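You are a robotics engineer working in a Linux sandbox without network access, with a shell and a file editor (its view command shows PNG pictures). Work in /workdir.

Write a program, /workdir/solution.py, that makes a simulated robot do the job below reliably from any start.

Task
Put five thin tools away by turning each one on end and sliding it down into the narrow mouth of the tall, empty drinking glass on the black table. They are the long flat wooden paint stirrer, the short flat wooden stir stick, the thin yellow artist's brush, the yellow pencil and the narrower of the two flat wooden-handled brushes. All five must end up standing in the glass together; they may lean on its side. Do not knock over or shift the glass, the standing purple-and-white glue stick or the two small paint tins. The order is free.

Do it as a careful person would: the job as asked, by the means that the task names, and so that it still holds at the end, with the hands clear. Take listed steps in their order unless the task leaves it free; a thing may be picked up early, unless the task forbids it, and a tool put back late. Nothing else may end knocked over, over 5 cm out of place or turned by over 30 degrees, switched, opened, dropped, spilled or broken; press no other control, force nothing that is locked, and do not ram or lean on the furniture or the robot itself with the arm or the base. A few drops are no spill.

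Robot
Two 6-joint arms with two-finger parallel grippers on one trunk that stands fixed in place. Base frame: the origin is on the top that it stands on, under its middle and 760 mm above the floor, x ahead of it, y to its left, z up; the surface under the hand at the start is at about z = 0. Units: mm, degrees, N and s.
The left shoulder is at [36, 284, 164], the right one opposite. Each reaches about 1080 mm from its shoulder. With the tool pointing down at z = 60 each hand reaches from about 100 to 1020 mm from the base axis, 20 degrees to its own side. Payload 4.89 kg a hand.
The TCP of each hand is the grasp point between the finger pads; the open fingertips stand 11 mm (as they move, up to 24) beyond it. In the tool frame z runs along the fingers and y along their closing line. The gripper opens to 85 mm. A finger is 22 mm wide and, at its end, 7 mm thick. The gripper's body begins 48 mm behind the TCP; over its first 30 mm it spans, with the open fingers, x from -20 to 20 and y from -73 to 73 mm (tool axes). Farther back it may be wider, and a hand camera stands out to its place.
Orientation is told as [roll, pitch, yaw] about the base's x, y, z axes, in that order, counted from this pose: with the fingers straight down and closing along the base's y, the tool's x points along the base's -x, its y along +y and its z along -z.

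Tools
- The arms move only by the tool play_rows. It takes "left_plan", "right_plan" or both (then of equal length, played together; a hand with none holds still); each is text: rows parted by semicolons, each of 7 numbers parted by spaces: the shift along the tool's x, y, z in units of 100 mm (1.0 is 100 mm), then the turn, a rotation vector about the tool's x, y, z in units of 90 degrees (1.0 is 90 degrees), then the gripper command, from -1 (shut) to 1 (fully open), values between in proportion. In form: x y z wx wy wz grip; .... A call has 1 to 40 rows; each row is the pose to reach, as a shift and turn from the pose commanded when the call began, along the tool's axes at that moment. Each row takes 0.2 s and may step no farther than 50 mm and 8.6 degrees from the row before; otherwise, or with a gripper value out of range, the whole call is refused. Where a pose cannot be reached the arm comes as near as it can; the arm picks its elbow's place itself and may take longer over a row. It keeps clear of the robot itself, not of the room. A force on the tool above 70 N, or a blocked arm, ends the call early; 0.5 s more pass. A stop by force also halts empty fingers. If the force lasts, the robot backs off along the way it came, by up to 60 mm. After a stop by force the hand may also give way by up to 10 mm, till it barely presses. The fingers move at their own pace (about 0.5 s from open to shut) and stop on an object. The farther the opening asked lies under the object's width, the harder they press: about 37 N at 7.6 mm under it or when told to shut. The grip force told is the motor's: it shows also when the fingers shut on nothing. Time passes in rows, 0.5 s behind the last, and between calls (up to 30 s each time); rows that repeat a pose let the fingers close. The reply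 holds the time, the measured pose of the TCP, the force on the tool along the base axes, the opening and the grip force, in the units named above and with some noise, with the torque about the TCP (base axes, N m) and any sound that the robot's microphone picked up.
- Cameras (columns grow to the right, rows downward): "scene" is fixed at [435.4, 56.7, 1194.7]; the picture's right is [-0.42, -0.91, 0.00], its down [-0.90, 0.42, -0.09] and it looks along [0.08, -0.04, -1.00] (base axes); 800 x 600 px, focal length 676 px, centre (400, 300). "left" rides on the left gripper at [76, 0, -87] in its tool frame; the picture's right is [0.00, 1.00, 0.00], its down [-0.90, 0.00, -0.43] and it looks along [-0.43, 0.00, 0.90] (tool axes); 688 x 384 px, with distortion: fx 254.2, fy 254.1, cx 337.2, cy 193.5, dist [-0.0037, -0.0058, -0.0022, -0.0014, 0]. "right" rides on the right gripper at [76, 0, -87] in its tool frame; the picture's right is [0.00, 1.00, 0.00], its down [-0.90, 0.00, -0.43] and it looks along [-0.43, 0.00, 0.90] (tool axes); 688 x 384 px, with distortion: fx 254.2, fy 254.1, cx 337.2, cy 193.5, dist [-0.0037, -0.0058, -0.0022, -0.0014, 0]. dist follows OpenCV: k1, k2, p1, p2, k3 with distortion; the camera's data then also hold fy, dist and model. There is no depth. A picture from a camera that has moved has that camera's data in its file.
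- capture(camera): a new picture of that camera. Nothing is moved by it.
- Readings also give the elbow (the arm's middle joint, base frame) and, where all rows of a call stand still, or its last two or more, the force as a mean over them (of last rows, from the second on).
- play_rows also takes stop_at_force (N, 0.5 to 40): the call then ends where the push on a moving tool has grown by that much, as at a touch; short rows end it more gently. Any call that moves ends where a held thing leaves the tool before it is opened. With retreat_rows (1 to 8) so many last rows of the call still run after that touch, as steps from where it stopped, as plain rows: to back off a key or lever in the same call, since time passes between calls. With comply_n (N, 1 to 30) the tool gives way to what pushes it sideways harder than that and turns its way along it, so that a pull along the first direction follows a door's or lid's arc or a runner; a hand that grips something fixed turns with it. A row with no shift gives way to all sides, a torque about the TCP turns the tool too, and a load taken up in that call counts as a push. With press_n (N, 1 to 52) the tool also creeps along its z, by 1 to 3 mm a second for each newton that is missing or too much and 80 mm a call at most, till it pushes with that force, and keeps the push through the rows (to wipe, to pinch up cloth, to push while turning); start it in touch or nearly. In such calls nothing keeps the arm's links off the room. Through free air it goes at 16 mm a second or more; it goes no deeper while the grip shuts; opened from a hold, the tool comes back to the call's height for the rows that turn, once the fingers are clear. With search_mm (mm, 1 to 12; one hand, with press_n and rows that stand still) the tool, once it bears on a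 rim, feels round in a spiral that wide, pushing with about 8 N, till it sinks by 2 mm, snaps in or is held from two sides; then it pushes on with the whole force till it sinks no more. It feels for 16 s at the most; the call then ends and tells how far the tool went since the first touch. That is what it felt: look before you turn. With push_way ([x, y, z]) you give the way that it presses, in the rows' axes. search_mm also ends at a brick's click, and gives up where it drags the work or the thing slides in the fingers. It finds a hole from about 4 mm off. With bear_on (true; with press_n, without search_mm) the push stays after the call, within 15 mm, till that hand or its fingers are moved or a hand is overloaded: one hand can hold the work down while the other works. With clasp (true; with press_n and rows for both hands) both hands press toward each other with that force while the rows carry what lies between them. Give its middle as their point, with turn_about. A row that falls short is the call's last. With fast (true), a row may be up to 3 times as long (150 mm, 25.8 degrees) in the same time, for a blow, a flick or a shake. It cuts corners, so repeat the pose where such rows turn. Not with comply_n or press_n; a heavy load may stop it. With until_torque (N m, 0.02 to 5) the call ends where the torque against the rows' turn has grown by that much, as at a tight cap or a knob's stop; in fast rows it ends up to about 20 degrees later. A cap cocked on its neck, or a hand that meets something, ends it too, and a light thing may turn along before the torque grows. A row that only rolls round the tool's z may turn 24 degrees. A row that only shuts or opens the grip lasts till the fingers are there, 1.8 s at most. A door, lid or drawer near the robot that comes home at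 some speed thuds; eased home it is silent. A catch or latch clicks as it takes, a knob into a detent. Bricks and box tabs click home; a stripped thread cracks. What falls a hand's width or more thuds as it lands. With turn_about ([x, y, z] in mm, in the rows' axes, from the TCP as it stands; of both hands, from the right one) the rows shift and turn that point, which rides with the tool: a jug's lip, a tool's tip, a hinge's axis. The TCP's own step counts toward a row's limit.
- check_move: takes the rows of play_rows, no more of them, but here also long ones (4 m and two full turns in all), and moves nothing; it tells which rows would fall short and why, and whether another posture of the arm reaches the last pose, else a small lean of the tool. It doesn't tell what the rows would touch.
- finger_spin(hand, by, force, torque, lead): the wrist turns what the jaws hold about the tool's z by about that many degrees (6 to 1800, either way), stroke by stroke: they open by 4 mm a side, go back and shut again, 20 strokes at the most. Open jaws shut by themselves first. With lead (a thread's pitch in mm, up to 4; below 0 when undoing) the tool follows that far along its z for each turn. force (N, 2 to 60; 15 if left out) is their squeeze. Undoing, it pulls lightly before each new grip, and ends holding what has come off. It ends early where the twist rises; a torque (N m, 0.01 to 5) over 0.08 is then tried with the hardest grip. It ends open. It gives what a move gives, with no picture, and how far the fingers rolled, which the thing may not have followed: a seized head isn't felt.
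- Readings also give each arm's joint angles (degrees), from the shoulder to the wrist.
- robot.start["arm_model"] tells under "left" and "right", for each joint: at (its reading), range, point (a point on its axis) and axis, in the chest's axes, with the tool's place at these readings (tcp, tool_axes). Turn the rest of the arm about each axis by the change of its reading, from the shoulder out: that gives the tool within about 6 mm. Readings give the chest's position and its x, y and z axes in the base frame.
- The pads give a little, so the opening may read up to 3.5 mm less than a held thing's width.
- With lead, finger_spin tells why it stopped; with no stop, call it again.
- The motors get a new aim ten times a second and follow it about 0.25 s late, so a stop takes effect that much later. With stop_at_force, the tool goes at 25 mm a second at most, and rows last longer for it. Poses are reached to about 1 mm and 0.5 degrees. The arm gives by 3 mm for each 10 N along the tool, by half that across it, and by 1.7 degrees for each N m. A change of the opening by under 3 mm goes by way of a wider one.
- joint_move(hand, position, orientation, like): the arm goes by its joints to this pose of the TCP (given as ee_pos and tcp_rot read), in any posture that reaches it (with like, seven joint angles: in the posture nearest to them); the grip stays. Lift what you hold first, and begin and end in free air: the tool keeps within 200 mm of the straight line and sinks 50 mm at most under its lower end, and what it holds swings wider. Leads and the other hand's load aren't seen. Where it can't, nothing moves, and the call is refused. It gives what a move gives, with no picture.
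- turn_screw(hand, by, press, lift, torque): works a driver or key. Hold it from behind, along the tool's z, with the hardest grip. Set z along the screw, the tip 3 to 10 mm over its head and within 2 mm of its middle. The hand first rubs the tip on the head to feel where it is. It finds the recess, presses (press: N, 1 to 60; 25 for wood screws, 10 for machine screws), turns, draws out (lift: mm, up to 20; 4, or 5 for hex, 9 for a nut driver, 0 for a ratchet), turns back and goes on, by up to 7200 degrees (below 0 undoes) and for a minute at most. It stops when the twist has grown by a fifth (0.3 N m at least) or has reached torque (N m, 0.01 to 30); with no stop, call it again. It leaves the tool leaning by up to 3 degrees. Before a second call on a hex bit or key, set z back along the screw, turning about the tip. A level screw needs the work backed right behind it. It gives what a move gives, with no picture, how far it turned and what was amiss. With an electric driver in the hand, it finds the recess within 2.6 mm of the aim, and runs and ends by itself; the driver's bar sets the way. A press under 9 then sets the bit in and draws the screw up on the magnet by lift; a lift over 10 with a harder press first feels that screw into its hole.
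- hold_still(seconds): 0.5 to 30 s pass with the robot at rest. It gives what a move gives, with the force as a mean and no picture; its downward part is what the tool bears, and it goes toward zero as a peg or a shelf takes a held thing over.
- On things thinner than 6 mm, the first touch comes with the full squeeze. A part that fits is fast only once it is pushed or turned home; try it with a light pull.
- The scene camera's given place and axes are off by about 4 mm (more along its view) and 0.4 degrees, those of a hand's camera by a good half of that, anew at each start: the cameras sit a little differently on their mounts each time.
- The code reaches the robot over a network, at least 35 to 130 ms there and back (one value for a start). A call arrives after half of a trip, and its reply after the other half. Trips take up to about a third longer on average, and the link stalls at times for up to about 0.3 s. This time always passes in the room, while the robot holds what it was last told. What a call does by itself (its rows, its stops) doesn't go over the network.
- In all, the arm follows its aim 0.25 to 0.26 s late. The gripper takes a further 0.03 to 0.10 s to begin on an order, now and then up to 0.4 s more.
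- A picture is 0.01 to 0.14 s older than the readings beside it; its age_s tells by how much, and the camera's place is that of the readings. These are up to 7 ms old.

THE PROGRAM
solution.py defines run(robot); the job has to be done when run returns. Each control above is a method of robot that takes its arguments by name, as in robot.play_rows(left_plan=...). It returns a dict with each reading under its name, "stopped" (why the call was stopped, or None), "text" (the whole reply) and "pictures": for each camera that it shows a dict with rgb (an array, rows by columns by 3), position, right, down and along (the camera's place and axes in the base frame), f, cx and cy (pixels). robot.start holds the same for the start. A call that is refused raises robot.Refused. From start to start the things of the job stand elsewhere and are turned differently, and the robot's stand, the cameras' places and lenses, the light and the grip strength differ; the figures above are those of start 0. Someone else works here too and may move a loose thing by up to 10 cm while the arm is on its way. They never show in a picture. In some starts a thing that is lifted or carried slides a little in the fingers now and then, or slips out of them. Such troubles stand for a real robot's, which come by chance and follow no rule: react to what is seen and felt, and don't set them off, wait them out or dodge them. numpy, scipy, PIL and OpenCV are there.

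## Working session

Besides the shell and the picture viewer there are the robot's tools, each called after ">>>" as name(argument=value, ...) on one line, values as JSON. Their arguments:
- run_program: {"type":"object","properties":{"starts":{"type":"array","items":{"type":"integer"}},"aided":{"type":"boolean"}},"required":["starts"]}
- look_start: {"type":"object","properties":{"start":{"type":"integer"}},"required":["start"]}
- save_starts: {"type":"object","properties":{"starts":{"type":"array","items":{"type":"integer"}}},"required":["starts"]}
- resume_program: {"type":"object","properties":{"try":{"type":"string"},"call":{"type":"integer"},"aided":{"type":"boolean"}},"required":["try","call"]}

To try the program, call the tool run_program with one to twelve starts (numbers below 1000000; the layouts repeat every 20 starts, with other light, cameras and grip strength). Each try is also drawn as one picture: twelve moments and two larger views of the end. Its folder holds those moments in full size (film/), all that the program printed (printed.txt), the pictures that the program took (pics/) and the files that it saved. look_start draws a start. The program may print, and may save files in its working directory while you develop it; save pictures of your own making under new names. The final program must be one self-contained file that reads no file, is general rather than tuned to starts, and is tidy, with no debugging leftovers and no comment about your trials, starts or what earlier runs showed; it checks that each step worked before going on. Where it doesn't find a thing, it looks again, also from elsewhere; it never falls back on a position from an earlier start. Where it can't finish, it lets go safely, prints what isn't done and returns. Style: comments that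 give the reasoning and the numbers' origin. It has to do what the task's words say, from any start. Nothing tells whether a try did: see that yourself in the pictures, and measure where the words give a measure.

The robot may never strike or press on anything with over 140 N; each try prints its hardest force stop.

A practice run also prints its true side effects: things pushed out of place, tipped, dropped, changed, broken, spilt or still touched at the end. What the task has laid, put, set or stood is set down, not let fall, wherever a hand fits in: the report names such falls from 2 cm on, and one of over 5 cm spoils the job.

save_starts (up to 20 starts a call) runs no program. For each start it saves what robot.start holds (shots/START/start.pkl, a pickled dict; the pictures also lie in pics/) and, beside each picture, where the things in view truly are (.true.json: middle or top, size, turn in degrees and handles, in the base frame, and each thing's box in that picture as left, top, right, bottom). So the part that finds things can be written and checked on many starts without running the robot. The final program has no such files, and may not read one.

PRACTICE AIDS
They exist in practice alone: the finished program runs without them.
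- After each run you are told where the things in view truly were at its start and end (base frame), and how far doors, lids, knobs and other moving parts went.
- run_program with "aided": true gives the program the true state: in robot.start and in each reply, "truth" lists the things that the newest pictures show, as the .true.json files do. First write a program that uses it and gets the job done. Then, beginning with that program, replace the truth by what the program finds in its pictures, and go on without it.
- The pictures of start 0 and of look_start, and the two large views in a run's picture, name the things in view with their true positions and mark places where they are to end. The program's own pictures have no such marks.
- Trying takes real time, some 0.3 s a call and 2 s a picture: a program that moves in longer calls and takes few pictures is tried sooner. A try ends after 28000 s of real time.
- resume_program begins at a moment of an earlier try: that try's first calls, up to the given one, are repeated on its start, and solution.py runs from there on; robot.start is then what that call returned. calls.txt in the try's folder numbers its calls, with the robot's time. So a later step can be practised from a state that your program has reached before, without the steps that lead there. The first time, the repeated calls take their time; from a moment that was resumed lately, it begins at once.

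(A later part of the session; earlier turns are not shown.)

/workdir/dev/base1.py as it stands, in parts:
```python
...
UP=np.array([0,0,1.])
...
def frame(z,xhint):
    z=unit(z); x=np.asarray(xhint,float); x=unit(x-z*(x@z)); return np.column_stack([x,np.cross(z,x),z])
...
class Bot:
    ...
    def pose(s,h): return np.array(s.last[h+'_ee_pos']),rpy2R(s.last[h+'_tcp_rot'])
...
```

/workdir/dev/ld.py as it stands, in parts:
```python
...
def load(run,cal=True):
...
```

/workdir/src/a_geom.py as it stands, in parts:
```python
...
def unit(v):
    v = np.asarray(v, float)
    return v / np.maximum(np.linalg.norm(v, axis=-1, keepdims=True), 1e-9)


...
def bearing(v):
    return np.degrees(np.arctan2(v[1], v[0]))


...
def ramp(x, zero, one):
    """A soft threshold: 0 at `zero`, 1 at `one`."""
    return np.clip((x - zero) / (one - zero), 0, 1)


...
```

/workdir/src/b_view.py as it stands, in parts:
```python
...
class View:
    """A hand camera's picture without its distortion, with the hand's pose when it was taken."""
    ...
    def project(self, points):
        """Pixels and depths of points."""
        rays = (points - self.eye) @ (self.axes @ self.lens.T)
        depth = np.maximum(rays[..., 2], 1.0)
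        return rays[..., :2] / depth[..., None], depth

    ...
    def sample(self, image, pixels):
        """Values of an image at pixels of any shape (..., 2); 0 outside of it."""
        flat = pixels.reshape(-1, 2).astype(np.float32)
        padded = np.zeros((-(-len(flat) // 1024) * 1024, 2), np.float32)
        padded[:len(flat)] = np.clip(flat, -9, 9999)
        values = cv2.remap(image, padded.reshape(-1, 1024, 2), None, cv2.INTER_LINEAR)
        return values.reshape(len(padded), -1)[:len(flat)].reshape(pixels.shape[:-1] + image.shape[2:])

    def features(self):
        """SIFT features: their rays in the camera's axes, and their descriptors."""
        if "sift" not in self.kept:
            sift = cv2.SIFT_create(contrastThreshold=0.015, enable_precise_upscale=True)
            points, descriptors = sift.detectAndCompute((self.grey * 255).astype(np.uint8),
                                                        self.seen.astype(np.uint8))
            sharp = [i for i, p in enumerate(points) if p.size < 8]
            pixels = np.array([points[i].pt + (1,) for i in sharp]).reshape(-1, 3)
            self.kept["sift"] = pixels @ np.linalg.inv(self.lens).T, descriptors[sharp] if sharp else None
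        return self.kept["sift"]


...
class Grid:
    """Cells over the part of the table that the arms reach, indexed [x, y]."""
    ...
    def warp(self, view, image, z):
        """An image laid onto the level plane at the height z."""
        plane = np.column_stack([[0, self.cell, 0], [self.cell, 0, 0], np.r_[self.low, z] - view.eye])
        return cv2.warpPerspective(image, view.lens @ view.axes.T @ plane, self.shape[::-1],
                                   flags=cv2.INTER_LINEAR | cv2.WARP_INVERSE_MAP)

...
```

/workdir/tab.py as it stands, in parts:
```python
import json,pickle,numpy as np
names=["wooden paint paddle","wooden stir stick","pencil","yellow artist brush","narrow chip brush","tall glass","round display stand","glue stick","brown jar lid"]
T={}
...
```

View /workdir/pics/a.png

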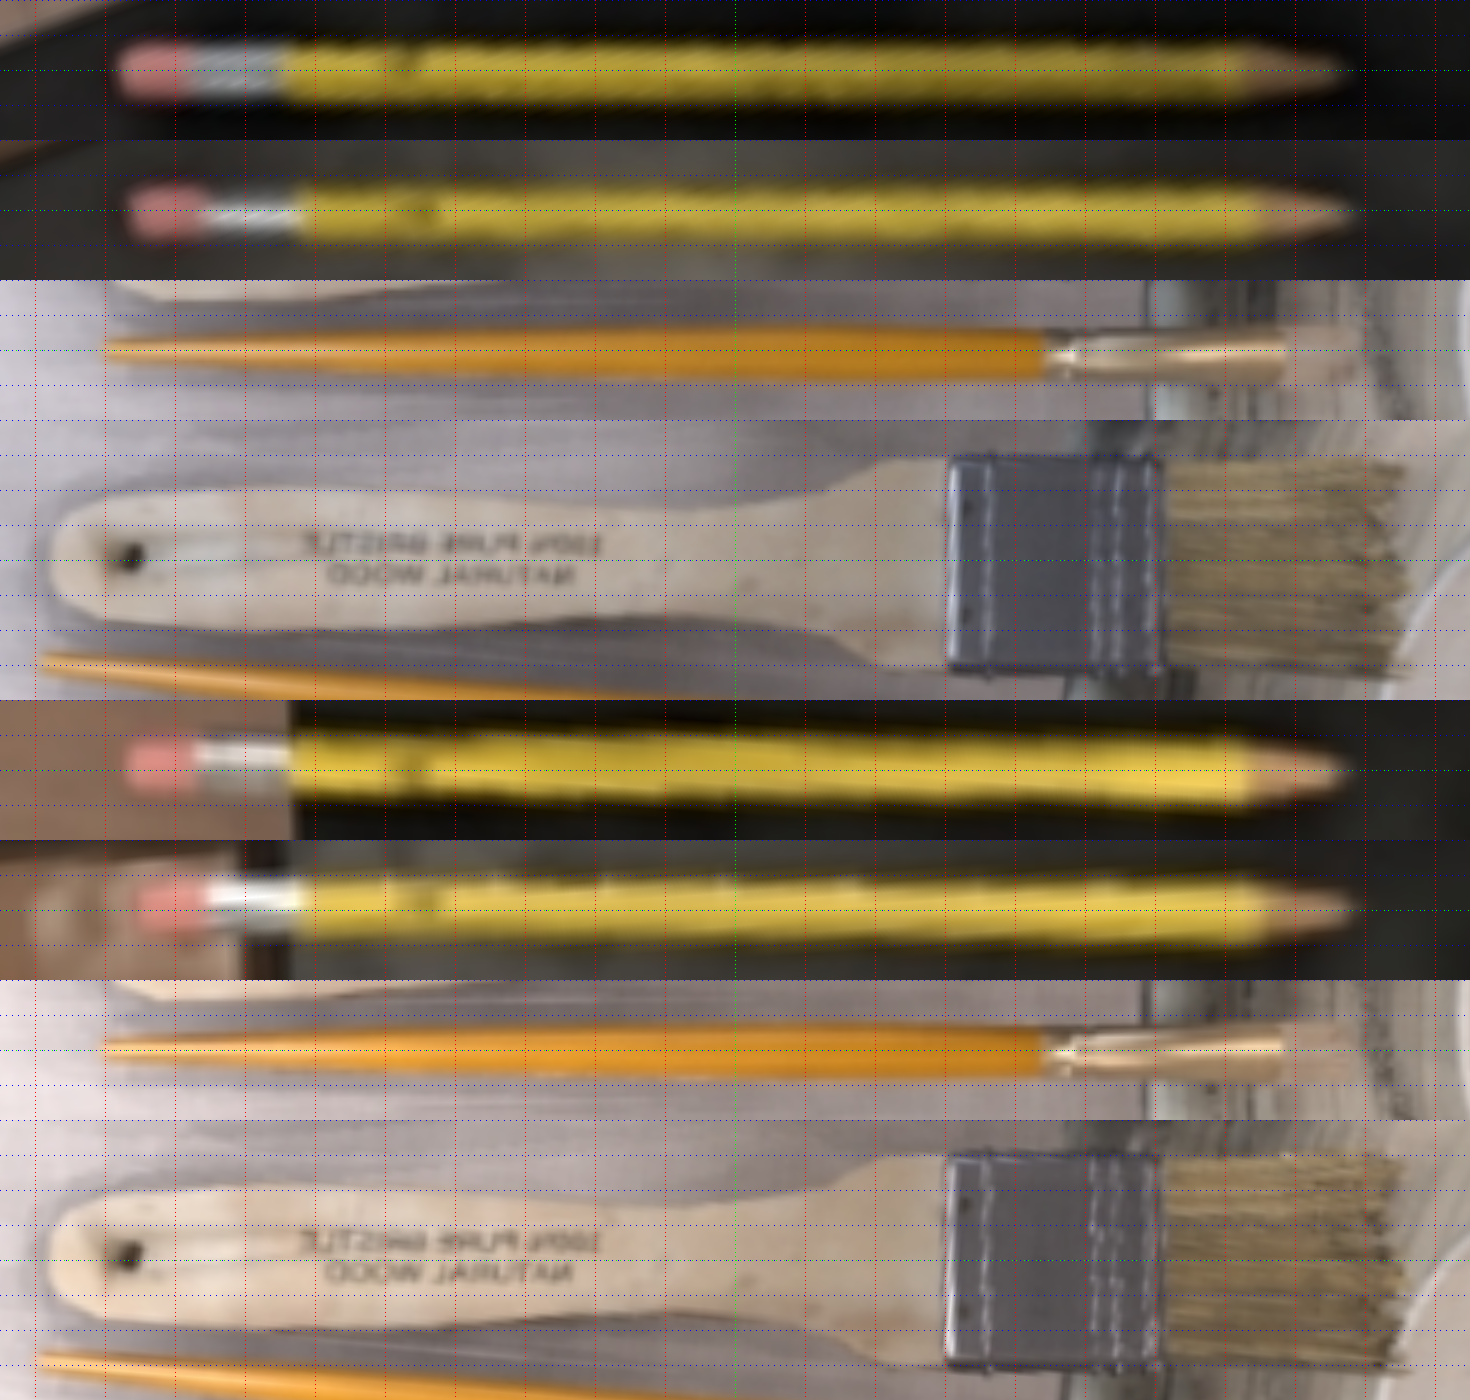

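```bash
cd /workdir; python3 - <<'E'
s=open('src/b_view.py').read()
s=s.replace('''    def features(self):''','''    def colours(self, blur):
        """Per pixel: grey, warmth (yellow against blue), redness (red against green), how far
        it is burnt out, and whether it is seen."""
        if blur not in self.kept:
            rgb = cv2.GaussianBlur(self.rgb, (0, 0), blur)
            total = rgb.sum(2) + 30      # 30 keeps the grain of dark pixels from counting as colour
            tint = np.dstack([rgb @ np.float32([1, 1, -2]), rgb @ np.float32([1, -1, 0])]) / total[..., None]
            # The camera's colour cast is what the black table and the fingers show.
            dark = (total > 70) & (total < 230) & (np.abs(tint[..., 0]) < 0.13)
            if dark.any():
                tint -= np.median(tint[dark], axis=0)
            self.kept[blur] = np.dstack([np.sqrt(rgb.mean(2) / 255), tint, ramp(rgb[..., 1], 235, 250),
                                         self.seen]).astype(np.float32)
        return self.kept[blur]

    def features(self):''')
open('src/b_view.py','w').write(s)
E
cat > src/c_find.py <<'E'
# ---------------------------------------------------------------- finding things

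def maximise(score, spread, rng, rounds=12, tries=160):
    """The cross-entropy method, starting at zero. score(steps, progress) rates many steps at once."""
    best, cover = np.zeros(len(spread)), np.diag(np.square(spread, dtype=float))
    for i in range(rounds):
        steps = rng.multivariate_normal(best, cover, tries, method="eigh")
        steps[0] = best
        elite = steps[np.argsort(-score(steps, i / (rounds - 1)))[:tries // 8]]
        cover = 0.3 * cover + 0.7 * (elite - best).T @ (elite - best) / len(elite)
        best = elite.mean(0)
    return best


# Upright round things: the radius and height of the rim that shows them, and the least score that
# counts as finding one (about two thirds of what they give; nothing else gives as much).
ROUND = {"stand": (170, 68, 0.25), "cup": (37, 45, 0.36), "tin": (36, 72, 0.3),
         "glue": (12, 97, 0.33), "glass": (30, 150, 0.2)}


def rim_peaks(views, kind):
    """Places where the edges in all views together lie on a level ring of a round thing's size,
    best first, as (score, xy)."""
    radius, height, least = ROUND[kind]
    grid = Grid(2)
    edges, weights = 0, 1
    for view in views:
        grey = cv2.GaussianBlur(grid.warp(view, view.grey, height), (0, 0), 0.6)
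        slope = (cv2.Sobel(grey, cv2.CV_32F, 0, 1) + 1j * cv2.Sobel(grey, cv2.CV_32F, 1, 0)) / 8
        weight = grid.weight(view, height)
        # Squared, a slope keeps its line but not its sign; 0.012 a cell is the table's own mottling.
        edges = edges + weight * slope ** 2 / (np.abs(slope) ** 2 + 0.012 ** 2)
        weights = weights + weight
    edges = (edges / weights).astype(np.complex64)
    reach = int(radius / grid.cell) + 4
    x, y = np.mgrid[-reach:reach + 1, -reach:reach + 1] * grid.cell
    ring = np.exp(-0.5 * ((np.hypot(x, y) - radius) / 2) ** 2)
    ring = ring / ring.sum() * np.exp(2j * np.arctan2(y, x))
    score = cv2.filter2D(edges.real, -1, ring.real) + cv2.filter2D(edges.imag, -1, ring.imag)
    peaks = np.argwhere((score == ndimage.maximum_filter(score, 25)) & (score > least))
    return sorted(((float(score[x, y]), grid.xy[x, y]) for x, y in peaks), key=lambda p: -p[0])


def find_round_things(views):
    """{kind: [xy, ...]}. Two things cannot share a place, so the plainer kinds are taken first:
    a cup's rim also makes a ring of the glass's size higher up."""
    found = {kind: [] for kind in ROUND}
    for kind in ROUND:
        for _, xy in rim_peaks(views, kind):
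            if all(np.linalg.norm(xy - other) > ROUND[kind][0] + ROUND[k][0] - 6
                   for k in ROUND for other in found[k]):
                found[kind].append(xy)
    return found


def rim_scores(views, centres):
    """For each view and each centre: the share of the glass's rim along which an edge runs."""
    angles = np.radians(np.arange(0, 360, 4))
    outward = np.column_stack([np.cos(angles), np.sin(angles), 0 * angles])
    along = np.cross(UP, outward)
    rim = np.c_[centres, np.full(len(centres), GLASS_HEIGHT)][:, None]
    scores = []
    for view in views:
        image, total = view.colours(0.6), 0
        # The wall is 2.5 mm thick: both its edges count, less what a slanting edge would give.
        for radius in (GLASS_MOUTH, GLASS_MOUTH + 2.5):
            points = rim + radius * outward
            pixels = view.project(points)[0]
            tangent = unit(view.project(points + along)[0] - pixels)
            steps = np.stack([tangent[..., ::-1] * [1, -1], tangent]) * 0.8
            ahead, behind = view.sample(image, pixels + steps), view.sample(image, pixels - steps)
            across, slanting = np.abs(ahead[..., 0] - behind[..., 0])
            seen = (ahead[..., 4] * behind[..., 4]).min(0)
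            total = total + (seen * (across - slanting) / (across + slanting + 0.03)).mean(-1) / 2
        scores.append(total)
    return np.array(scores)


def fit_glass(views, xy, rng, spread=3.0):
    """The middle of the glass's mouth, and its score in each view."""
    xy = xy + maximise(lambda steps, _: rim_scores(views, xy + steps).sum(0), [spread] * 2, rng, 7, 96)
    return xy, rim_scores(views, xy[None])[:, 0]


# Colours as (warmth, its tolerance, redness, its tolerance, least grey), read off close pictures.
WOOD, PALE_WOOD = (0.16, 0.08, 0.035, 0.035, 0.5), (0.08, 0.06, 0.03, 0.03, 0.45)
YELLOW, ORANGE = (0.50, 0.25, 0.055, 0.04, 0.35), (0.50, 0.25, 0.13, 0.05, 0.35)
STEEL, BRASS = (-0.04, 0.07, 0.0, 0.03, 0.2), (0.11, 0.09, 0.04, 0.04, 0.35)
BRISTLE, RUBBER = (0.17, 0.09, 0.04, 0.035, 0.35), (0.10, 0.10, 0.13, 0.07, 0.35)


def colour_match(colours, expected):
    """How well pixels of View.colours() fit a colour, 0 to 1. A burnt-out pixel may be any."""
    warmth, warmth_off, redness, redness_off, grey = np.moveaxis(np.asarray(expected, np.float32), -1, 0)
    off = ((colours[..., 1] - warmth) / warmth_off) ** 2 + ((colours[..., 2] - redness) / redness_off) ** 2
    return np.maximum(ramp(colours[..., 0], grey - 0.15, grey) / (1 + off ** 2 / 2), 0.5 * colours[..., 3])


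class Tool:
    """A tool's shape. Stations count in mm from its foot, the end that goes into the glass first.
    outline: (station, half width); bands: (last station, colour); thickness: None if round."""

    def __init__(self, name, outline, bands, thickness=None, reversible=False):
        self.name, self.flat, self.reversible = name, thickness is not None, reversible
        self.outline, self.bands = np.array(outline, float), bands
        self.length = self.outline[-1, 0]
        self.thickness = thickness or 2 * self.outline[:, 1].max()
        # Where its edges are looked for: at both sides of 26 stations, and across each band's end.
        stations = np.linspace(3, self.length - 3, 26)
        ends = [(0, bands[0][1], -1)] + [(end, colour, 1) for end, colour in bands] \
            + [(end, after[1], -1) for (end, _), after in zip(bands, bands[1:])]
        edges = [(s, side, 0, self.colour(s), 0.75 / 52) for s in stations for side in (-1, 1)] \
            + [(s, side, way, colour, 0.25 / 3 / len(ends)) for s, colour, way in ends for side in (-0.3, 0, 0.3)]
        self.stations, self.sides, self.ways, self.colours, self.weights = map(np.array, zip(*edges))

    def half_width(self, station):
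        return np.interp(station, *self.outline.T)

    def colour(self, station):
        return next(colour for end, colour in self.bands if station <= end)


def lolly_outline(length, half):
    end = [(half * (1 - np.cos(a)), half * np.sin(a)) for a in np.radians([15, 40, 65, 90])]
    return [(0, end[0][1])] + end + [(length - s, w) for s, w in end[::-1]] + [(length, end[0][1])]


def chip_brush(name, half):
    return Tool(name, [(0, 3), (2, 4.5), (6, 7.7), (15, 9.2), (35, 10.2), (55, 9.7), (75, 8.2), (90, 7.6),
                       (100, 8.2), (110, half - 5), (119, half - 0.6), (128, half), (194, half)],
                [(128, PALE_WOOD), (159, STEEL), (194, BRISTLE)], thickness=7)


# Sizes as measured in close pictures. Brushes stand on their handles, which spares the bristles.
STICK = Tool("stir stick", lolly_outline(150, 9), [(150, WOOD)], thickness=2, reversible=True)
PADDLE = Tool("paint stirrer", lolly_outline(250, 13), [(250, WOOD)], thickness=4, reversible=True)
PENCIL = Tool("pencil", [(0, 3.7), (24, 3.9), (160, 3.9), (172, 0.8)],
              [(10, RUBBER), (23.5, STEEL), (160, YELLOW), (172, WOOD)], reversible=True)
ARTIST_BRUSH = Tool("artist's brush", [(0, 1.4), (40, 3.0), (85, 4), (120, 4), (134, 3.6), (145, 3.3), (180, 4.4)],
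                    [(134, ORANGE), (168, BRASS), (180, BRASS)])
NARROW_BRUSH, WIDE_BRUSH = chip_brush("narrow brush", 15), chip_brush("wide brush", 20)

# The glass: 150 mm tall, its floor 14 mm thick, the inner radius 28.5 mm at the mouth and 24 mm
# at the floor.
GLASS_HEIGHT, GLASS_FLOOR, GLASS_MOUTH, GLASS_WELL = 150.0, 14.0, 28.5, 24.0


class Lie:
    """How a tool lies (or many guesses at once): its foot, its axis from the foot up, and the way
    its width runs, which is level unless given."""

    def __init__(self, foot, axis, across=None):
        self.foot, self.axis = np.asarray(foot, float), unit(axis)
        across = np.cross(UP + [1e-6, 0, 0], self.axis) if across is None else across
        self.across = unit(across - self.axis * np.sum(across * self.axis, -1, keepdims=True))
        self.normal = np.cross(self.axis, self.across)

    def at(self, stations):
        stations = np.asarray(stations, float)
        if self.foot.ndim == 1:
            return self.foot + stations[..., None] * self.axis
        return self.foot[:, None] + stations[..., None] * self.axis[:, None]

    def pick(self, i):
        return Lie(self.foot[i], self.axis[i], self.across[i])

    def stepped(self, steps, length):
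        """Moved by steps of (along; foot across, foot normal; head across, head normal; roll in
        degrees)."""
        along, foot_a, foot_n, head_a, head_n, roll = np.moveaxis(steps[..., None], -2, 0)
        foot = self.foot + along * self.axis + foot_a * self.across + foot_n * self.normal
        axis = length * self.axis + (head_a - foot_a) * self.across + (head_n - foot_n) * self.normal
        return Lie(foot, axis, np.cos(np.radians(roll)) * self.across + np.sin(np.radians(roll)) * self.normal)

    def out_of(self, pose):
        """From the tool frame of a hand at this pose to the base frame."""
        return Lie(pose[0] + pose[1] @ self.foot, pose[1] @ self.axis, pose[1] @ self.across)

    def into(self, pose):
        return self.out_of((-pose[1].T @ pose[0], pose[1].T))


def edge_scores(view, tool, lies, blur):
    """For many lies: how plainly the tool's edges show, with its colour on their inner side, and
    the share of them that is in sight."""
    points = lies.at(tool.stations)
    pixels, depth = view.project(points)
    sideways = unit(np.cross(lies.axis[:, None], points - view.eye))
    half = tool.half_width(tool.stations) + 0 * depth
    if tool.flat:
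        half = half * np.abs(np.sum(sideways * lies.across[:, None], -1)) \
            + tool.thickness / 2 * np.abs(np.sum(sideways * lies.normal[:, None], -1))
    to_side = view.project(points + sideways * half[..., None])[0] - pixels
    lengthways = unit(view.project(points + lies.axis[:, None])[0] - pixels)
    gap, width = 0.4 + blur, np.linalg.norm(to_side, axis=-1, keepdims=True)
    side, way = tool.sides[:, None], tool.ways[:, None]
    edge = pixels + side * to_side
    outward = np.where(way == 0, side * unit(to_side), way * lengthways)
    image = view.colours(blur)
    inner = view.sample(image, edge - outward * np.where(way == 0, np.minimum(gap, width), gap))
    outer = view.sample(image, edge + outward * gap)
    # The colour is judged deeper inside, where the background does not bleed in.
    core = view.sample(image, edge - outward * np.where(way == 0, np.minimum(2.5 * gap, width), 2.5 * gap))
    contrast = np.linalg.norm((inner - outer)[..., :3] * [0.7, 1, 1], axis=-1)
    seen = inner[..., 4] * outer[..., 4] * (depth > 30)
    plain = colour_match(core, tool.colours) * contrast / (contrast + 0.08)
    return (plain * seen) @ tool.weights, seen @ tool.weights


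def lie_scores(views, tool, lies, blur=0.6):
    """The mean score over the views; what no view shows earns little."""
    total, seen = np.sum([edge_scores(view, tool, lies, blur) for view in views], axis=0)
    return total / np.maximum(seen, 0.6 * len(views))


def lie_score(views, tool, lie):
    return float(lie_scores(views, tool, lie.stepped(np.zeros((1, 6)), tool.length))[0]) if views else 0.0


def fit_lie(views, tool, lie, spread, rng, rounds=12):
    """The lie near this one that fits the views best, and its score."""
    def score(steps, progress):
        blur = 2.0 if progress < 0.2 else 1.2 if progress < 0.5 else 0.6
        return lie_scores(views, tool, lie.stepped(steps, tool.length), blur)

    best = lie.stepped(maximise(score, spread, rng, rounds), tool.length)
    return best, lie_score(views, tool, best)


def best_views(views, tool, lie, count=5):
    """The views that show most of a lie in most pixels."""
    def worth(view):
        pixels, depth = view.project(lie.at(np.linspace(0, tool.length, 9)))
        return np.mean(view.sample(view.seen, pixels)) ** 2 / np.linalg.norm(lie.at(tool.length / 2) - view.eye)

    return [view for view in sorted(views, key=worth, reverse=True)[:count] if worth(view) > 0.3 / 900]


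class Votes:
    """Where in the room the views agree on a narrow streak of a tool's colour."""

    LEVELS = np.arange(2, 166, 5)

    def __init__(self, views):
        self.grid = Grid(3)
        streaks = []
        for view in views:
            colours = view.colours(0.6)
            warm = colours[..., 1] * ramp(colours[..., 0], 0.3, 0.45)
            # Warmer than the surroundings, and no wider than 31 px: 30 mm seen from 250 mm.
            narrow = cv2.morphologyEx(warm, cv2.MORPH_TOPHAT, np.ones((31, 31), np.uint8))
            streaks.append(np.dstack([ramp(narrow, 0.03, 0.08) * ramp(warm, 0.4, 0.3),
                                      colour_match(colours, YELLOW) * ramp(narrow, 0.1, 0.25),
                                      colour_match(colours, ORANGE) * ramp(narrow, 0.1, 0.25)]).astype(np.float32))
        layers = []
        for z in self.LEVELS:
            weights = [self.grid.weight(view, z)[..., None] for view in views]
            layers.append(sum(w * self.grid.warp(view, s, z) for view, s, w in zip(views, streaks, weights))
                          / (sum(weights) + 0.7))
        self.votes = np.stack(layers, axis=2)
        self.low, self.cell = np.r_[self.grid.low, self.LEVELS[0]], np.array([3, 3, 5])

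    def guesses(self, tool, rng, count=14):
        """Lies along lines through two well-voted cells, the best of them and all different."""
        colours = [colour for _, colour in tool.bands]
        votes = self.votes[..., 1 if YELLOW in colours else 2 if ORANGE in colours else 0]
        # Of each column of cells only the best height counts.
        tops = votes.max(2)
        cells = np.argwhere(tops > 0.3 * tops.max())
        points = self.low + self.cell * np.c_[cells, votes.argmax(2)[tuple(cells.T)]]
        if len(points) < 2:
            return []
        odds = tops[tuple(cells.T)].astype(float) ** 2
        a, b = points[rng.choice(len(points), (2, 600000), p=odds / odds.sum())]
        apart = np.linalg.norm(a - b, axis=1) / tool.length
        a, b = [p[(apart > 0.25) & (apart < 0.9)][:100000] for p in (a, b)]
        lies = Lie(a - unit(b - a) * rng.uniform(0, 0.4 * tool.length, (len(a), 1)), b - a)

        def mean_votes(points):
            index = np.clip(np.round((points - self.low) / self.cell).astype(int), 0, np.array(votes.shape) - 1)
            return votes[tuple(np.moveaxis(index, -1, 0))].mean(1)

        stations = [s for s in np.linspace(4, tool.length - 4, 16)
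                    if tool.colour(s) in (WOOD, PALE_WOOD, YELLOW, ORANGE, BRISTLE)]
        blank = [s for s in np.linspace(4, tool.length - 4, 16) if tool.colour(s) == STEEL]
        score = mean_votes(lies.at(stations)) - 0.3 * mean_votes(lies.at([-10, tool.length + 10] + blank))
        ends, chosen = lies.at([0, tool.length]), []
        while len(chosen) < count and len(score) and score.max() > 0.05:
            i = int(np.argmax(score))
            chosen.append(lies.pick(i))
            score[np.linalg.norm(ends - ends[i], axis=2).max(1) < 22] = 0
        return chosen


def search_tool(views, votes, tool, rng):
    """The lies of a tool that the views allow, best first, as (score, lie)."""
    found = []
    for lie in votes.guesses(tool, rng):
        near = best_views(views, tool, lie)
        if len(near) >= 2:
            lie, score = fit_lie(near, tool, lie, [7, 3, 4, 3, 4, 0], rng, rounds=7)
            found.append((score, lie, near))
    found = [fit_lie(near, tool, lie, [3, 1.5, 2, 1.5, 2, 0], rng, rounds=8) + (near,)
             for _, lie, near in sorted(found, key=lambda f: -f[0])[:4]]
    return sorted(((score, lie) for lie, score, near in found if not is_wide_brush(near, tool, lie, score, rng)),
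                  key=lambda f: -f[0])


def is_wide_brush(views, tool, lie, score, rng):
    """The two flat brushes differ only in the width of the head."""
    return tool is NARROW_BRUSH and fit_lie(views, WIDE_BRUSH, lie, [2, 1, 1, 2, 1, 0], rng, rounds=7)[1] > score


E
cat >> dev/ld.py <<'E'
TN={STICK:'wooden stir stick',PADDLE:'wooden paint paddle',PENCIL:'pencil',ARTIST_BRUSH:'yellow artist brush',NARROW_BRUSH:'narrow chip brush'}
def describe(tool,lie): return f'mid {lie.at(tool.length/2).round(1)} yaw {bearing(lie.axis):.1f} tilt {np.degrees(np.arcsin(lie.axis[2])):.1f}'
def draw(v,tool,lie,im,sc=1,col=(0,255,0)):
    for s,sd in zip(tool.stations,tool.sides):
        q=(v.project(lie.at(s)+lie.across*sd*tool.half_width(s))[0]+.5)*sc-.5; cv2.circle(im,(int(q[0]),int(q[1])),1,col,-1)
E
cat > /tmp/a.py <<'E'
exec(open('dev/ld.py').read())
rng=np.random.default_rng(0)
for run in sorted(glob.glob('runs/004_*')):
    A=load(run); V=[v for v in A if 'survey' in v.tag]; T={}
    for v in A: T.update(v.truth)
    t=time.time(); F=find_round_things(V); print(run,{k:np.array(x).astype(int).tolist() for k,x in F.items()})
    for xy in F['glass'][:2]: print('  glass',T['tall glass']['centre'],fit_glass(A[-3:],xy,rng))
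    print('  tin',rim_peaks(V,'tin')[:3])
    vo=Votes(V); print('  t',time.time()-t)
    for tool,n in TN.items():
        t=time.time(); R=search_tool(V,vo,tool,rng); tr=T[n]
        print('  ',n[-12:],tr['centre'],tr['yaw'],tr['tilt'],'|',describe(tool,R[0][1]) if R else None,[round(r[0],2) for r in R],round(time.time()-t,1))
        if 'brush' in n:
            l,s=fit_lie(A[13:16],tool,R[0][1],[2,1.5,2,1.5,2,0],rng); print('        close',describe(tool,l),round(s,2),fit_lie(A[13:16],WIDE_BRUSH,l,[2,1.5,2,1.5,2,0],rng)[1])
E
python3 /tmp/a.py
```

```text
runs/004_start1 {'stand': [[606, -164]], 'cup': [[586, 370], [686, 400], [586, 470], [686, 520], [586, 566]], 'tin': [[830, 50], [500, 230]], 'glue': [[976, 176]], 'glass': [[582, 86], [530, 426], [528, 496], [578, 254], [404, -466]]}
  glass [583.0, 87.0, 75.0] (array([583.45,  86.46]), array([0.28, 0.42, 0.27], dtype=float32))
  glass [583.0, 87.0, 75.0] (array([531.76, 424.94]), array([0., 0., 0.], dtype=float32))
  tin [(0.35254940390586853, array([830.,  50.])), (0.34849220514297485, array([500., 230.]))]
  t 8.30061960220337
   n stir stick [830.0, 50.0, 73.0] -90.0 0 | mid [829.9  50.   74. ] yaw -90.3 tilt 0.4 [0.69, 0.69, 0.69, 0.69] 5.9
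   paint paddle [500.0, 230.0, 74.0] -90.0 0 | mid [500.1 229.8  74.2] yaw 90.2 tilt 0.2 [0.62, 0.62, 0.62, 0.62] 6.5
   pencil [707.0, 258.0, 4.0] -159.0 0 | mid [707.4 257.9   7.4] yaw -159.0 tilt -0.2 [0.6, 0.6, 0.6, 0.6] 5.4
   artist brush [375.0, -164.0, 42.0] 0.0 26 | mid [ 375.3 -163.9   42.2] yaw 0.6 tilt 28.5 [0.56, 0.56, 0.56, 0.56] 5.2
        close mid [ 375.1 -163.6   42.9] yaw 0.4 tilt 27.0 0.53 0.14558952528110403
   w chip brush [382.0, -188.0, 46.0] -6.0 26 | mid [ 381.8 -188.    48. ] yaw -5.5 tilt 25.5 [0.45, 0.21, 0.19, 0.19] 7.4
        close mid [ 381.6 -187.8   47.7] yaw -5.8 tilt 25.4 0.38 0.33233888610651263
runs/004_start3 {'stand': [[604, -212]], 'cup': [[686, 350], [586, 320], [586, 418], [586, 518], [686, 470]], 'tin': [[830, 0], [500, 180]], 'glue': [[826, 134]], 'glass': [[600, 174], [530, 390], [528, 460], [424, -350]]}
  glass [600.0, 174.0, 75.0] (array([601.08, 175.54]), array([0.24, 0.36, 0.26], dtype=float32))
  glass [600.0, 174.0, 75.0] (array([517.61, 372.67]), array([0.07, 0.  , 0.  ], dtype=float32))
  tin [(0.34537070989608765, array([830.,   0.])), (0.31635767221450806, array([500., 180.]))]
  t 7.248300552368164
   n stir stick [830.0, 0.0, 73.0] -90.0 0 | mid [829.5  -0.4  73.8] yaw -90.1 tilt 0.0 [0.7, 0.69, 0.69, 0.69] 6.5
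   paint paddle [500.0, 180.0, 74.0] -90.0 0 | mid [499.9 180.   74.1] yaw 90.1 tilt 0.0 [0.65, 0.65, 0.64, 0.64] 6.5
   pencil [764.0, 187.0, 4.0] -88.0 0 | mid [762.9 187.3   6. ] yaw -87.9 tilt 0.6 [0.61, 0.61, 0.61, 0.61] 6.0
   artist brush [375.0, -214.0, 42.0] 0.0 26 | mid [ 375.  -213.6   42.5] yaw 0.8 tilt 28.3 [0.55, 0.55, 0.55, 0.55] 5.8
        close mid [ 375.4 -213.8   41.5] yaw 0.3 tilt 27.3 0.55 0.13883011459791733
   w chip brush [382.0, -238.0, 46.0] -6.0 26 | mid [ 381.9 -237.5   47.6] yaw -5.9 tilt 25.6 [0.43, 0.42, 0.24] 7.7
        close mid [ 381.4 -238.3   48.4] yaw -5.8 tilt 25.0 0.39 0.33994833536401253
runs/004_start5 {'stand': [[556, -116]], 'cup': [[636, 450], [536, 420], [536, 520], [638, 568]], 'tin': [[780, 100], [450, 280]], 'glue': [[930, 180]], 'glass': [[564, 266], [500, 314], [374, -438]]}
  glass [563.0, 265.0, 75.0] (array([563.07, 266.46]), array([0.27, 0.3 , 0.24], dtype=float32))
  glass [563.0, 265.0, 75.0] (array([494.37, 310.03]), array([0.02, 0.09, 0.04], dtype=float32))
  tin [(0.37648192048072815, array([780., 100.])), (0.33817505836486816, array([450., 280.])), (0.3262134790420532, array([524., 486.]))]
  t 7.212650775909424
   n stir stick [780.0, 100.0, 73.0] -90.0 0 | mid [779.8 100.3  73.8] yaw 89.8 tilt -0.4 [0.7, 0.7, 0.7, 0.7] 5.5
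   paint paddle [450.0, 280.0, 74.0] -90.0 0 | mid [449.9 280.4  74. ] yaw 90.0 tilt 0.4 [0.6, 0.6, 0.6, 0.6] 5.0
   pencil [783.0, 171.0, 4.0] 10.0 0 | mid [782.7 171.9   6.6] yaw 9.9 tilt 0.4 [0.62, 0.62, 0.57, 0.57] 5.7
   artist brush [325.0, -114.0, 42.0] 0.0 26 | mid [ 324.8 -113.4   40.9] yaw 0.0 tilt 28.0 [0.52, 0.52, 0.52, 0.52] 5.8
        close mid [ 325.2 -113.6   42.3] yaw 0.3 tilt 27.1 0.56 0.14070216668061583
   w chip brush [332.0, -138.0, 46.0] -6.0 26 | mid [ 331.5 -138.2   49.6] yaw -6.0 tilt 25.8 [0.45, 0.23, 0.22, 0.21] 7.1
        close mid [ 331.5 -138.5   48.7] yaw -5.8 tilt 25.0 0.4 0.3525088890471833
runs/004_start8 {'stand': [[556, -164]], 'cup': [[636, 400], [536, 370], [636, 520], [538, 468], [538, 566]], 'tin': [[780, 50], [450, 230]], 'glue': [[826, 254]], 'glass': [[560, 230], [500, 280], [374, -466]]}
  glass [561.0, 231.0, 75.0] (array([560.48, 232.47]), array([0.32, 0.34, 0.27], dtype=float32))
  glass [561.0, 231.0, 75.0] (array([497.03, 253.35]), array([-0.01,  0.17,  0.08], dtype=float32))
  tin [(0.3541776239871979, array([780.,  50.])), (0.33409377932548523, array([522., 548.])), (0.3297426104545593, array([526., 440.]))]
  t 7.76210618019104
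   n stir stick [780.0, 50.0, 73.0] -90.0 0 | mid [779.9  49.9  73.1] yaw 89.8 tilt -0.6 [0.65, 0.65, 0.65, 0.65] 6.0
   paint paddle [450.0, 230.0, 74.0] -90.0 0 | mid [449.9 230.2  73.8] yaw 90.0 tilt 0.2 [0.58, 0.58, 0.57, 0.57] 6.1
   pencil [661.0, 154.0, 4.0] 78.0 0 | mid [660.  153.1   8. ] yaw 78.4 tilt 1.1 [0.6, 0.6, 0.59, 0.59] 7.6
   artist brush [325.0, -164.0, 42.0] 0.0 26 | mid [ 324.7 -163.7   41.1] yaw 0.4 tilt 27.9 [0.51, 0.51, 0.51, 0.51] 8.5
        close mid [ 324.9 -163.5   41.8] yaw 0.3 tilt 27.4 0.54 0.12707396016297445
   w chip brush [332.0, -188.0, 46.0] -6.0 26 | mid [ 331.8 -187.9   47.7] yaw -5.7 tilt 25.8 [0.41, 0.41, 0.41, 0.27] 8.9
        close mid [ 331.8 -187.9   47.4] yaw -5.8 tilt 24.9 0.39 0.34802620279092306
```

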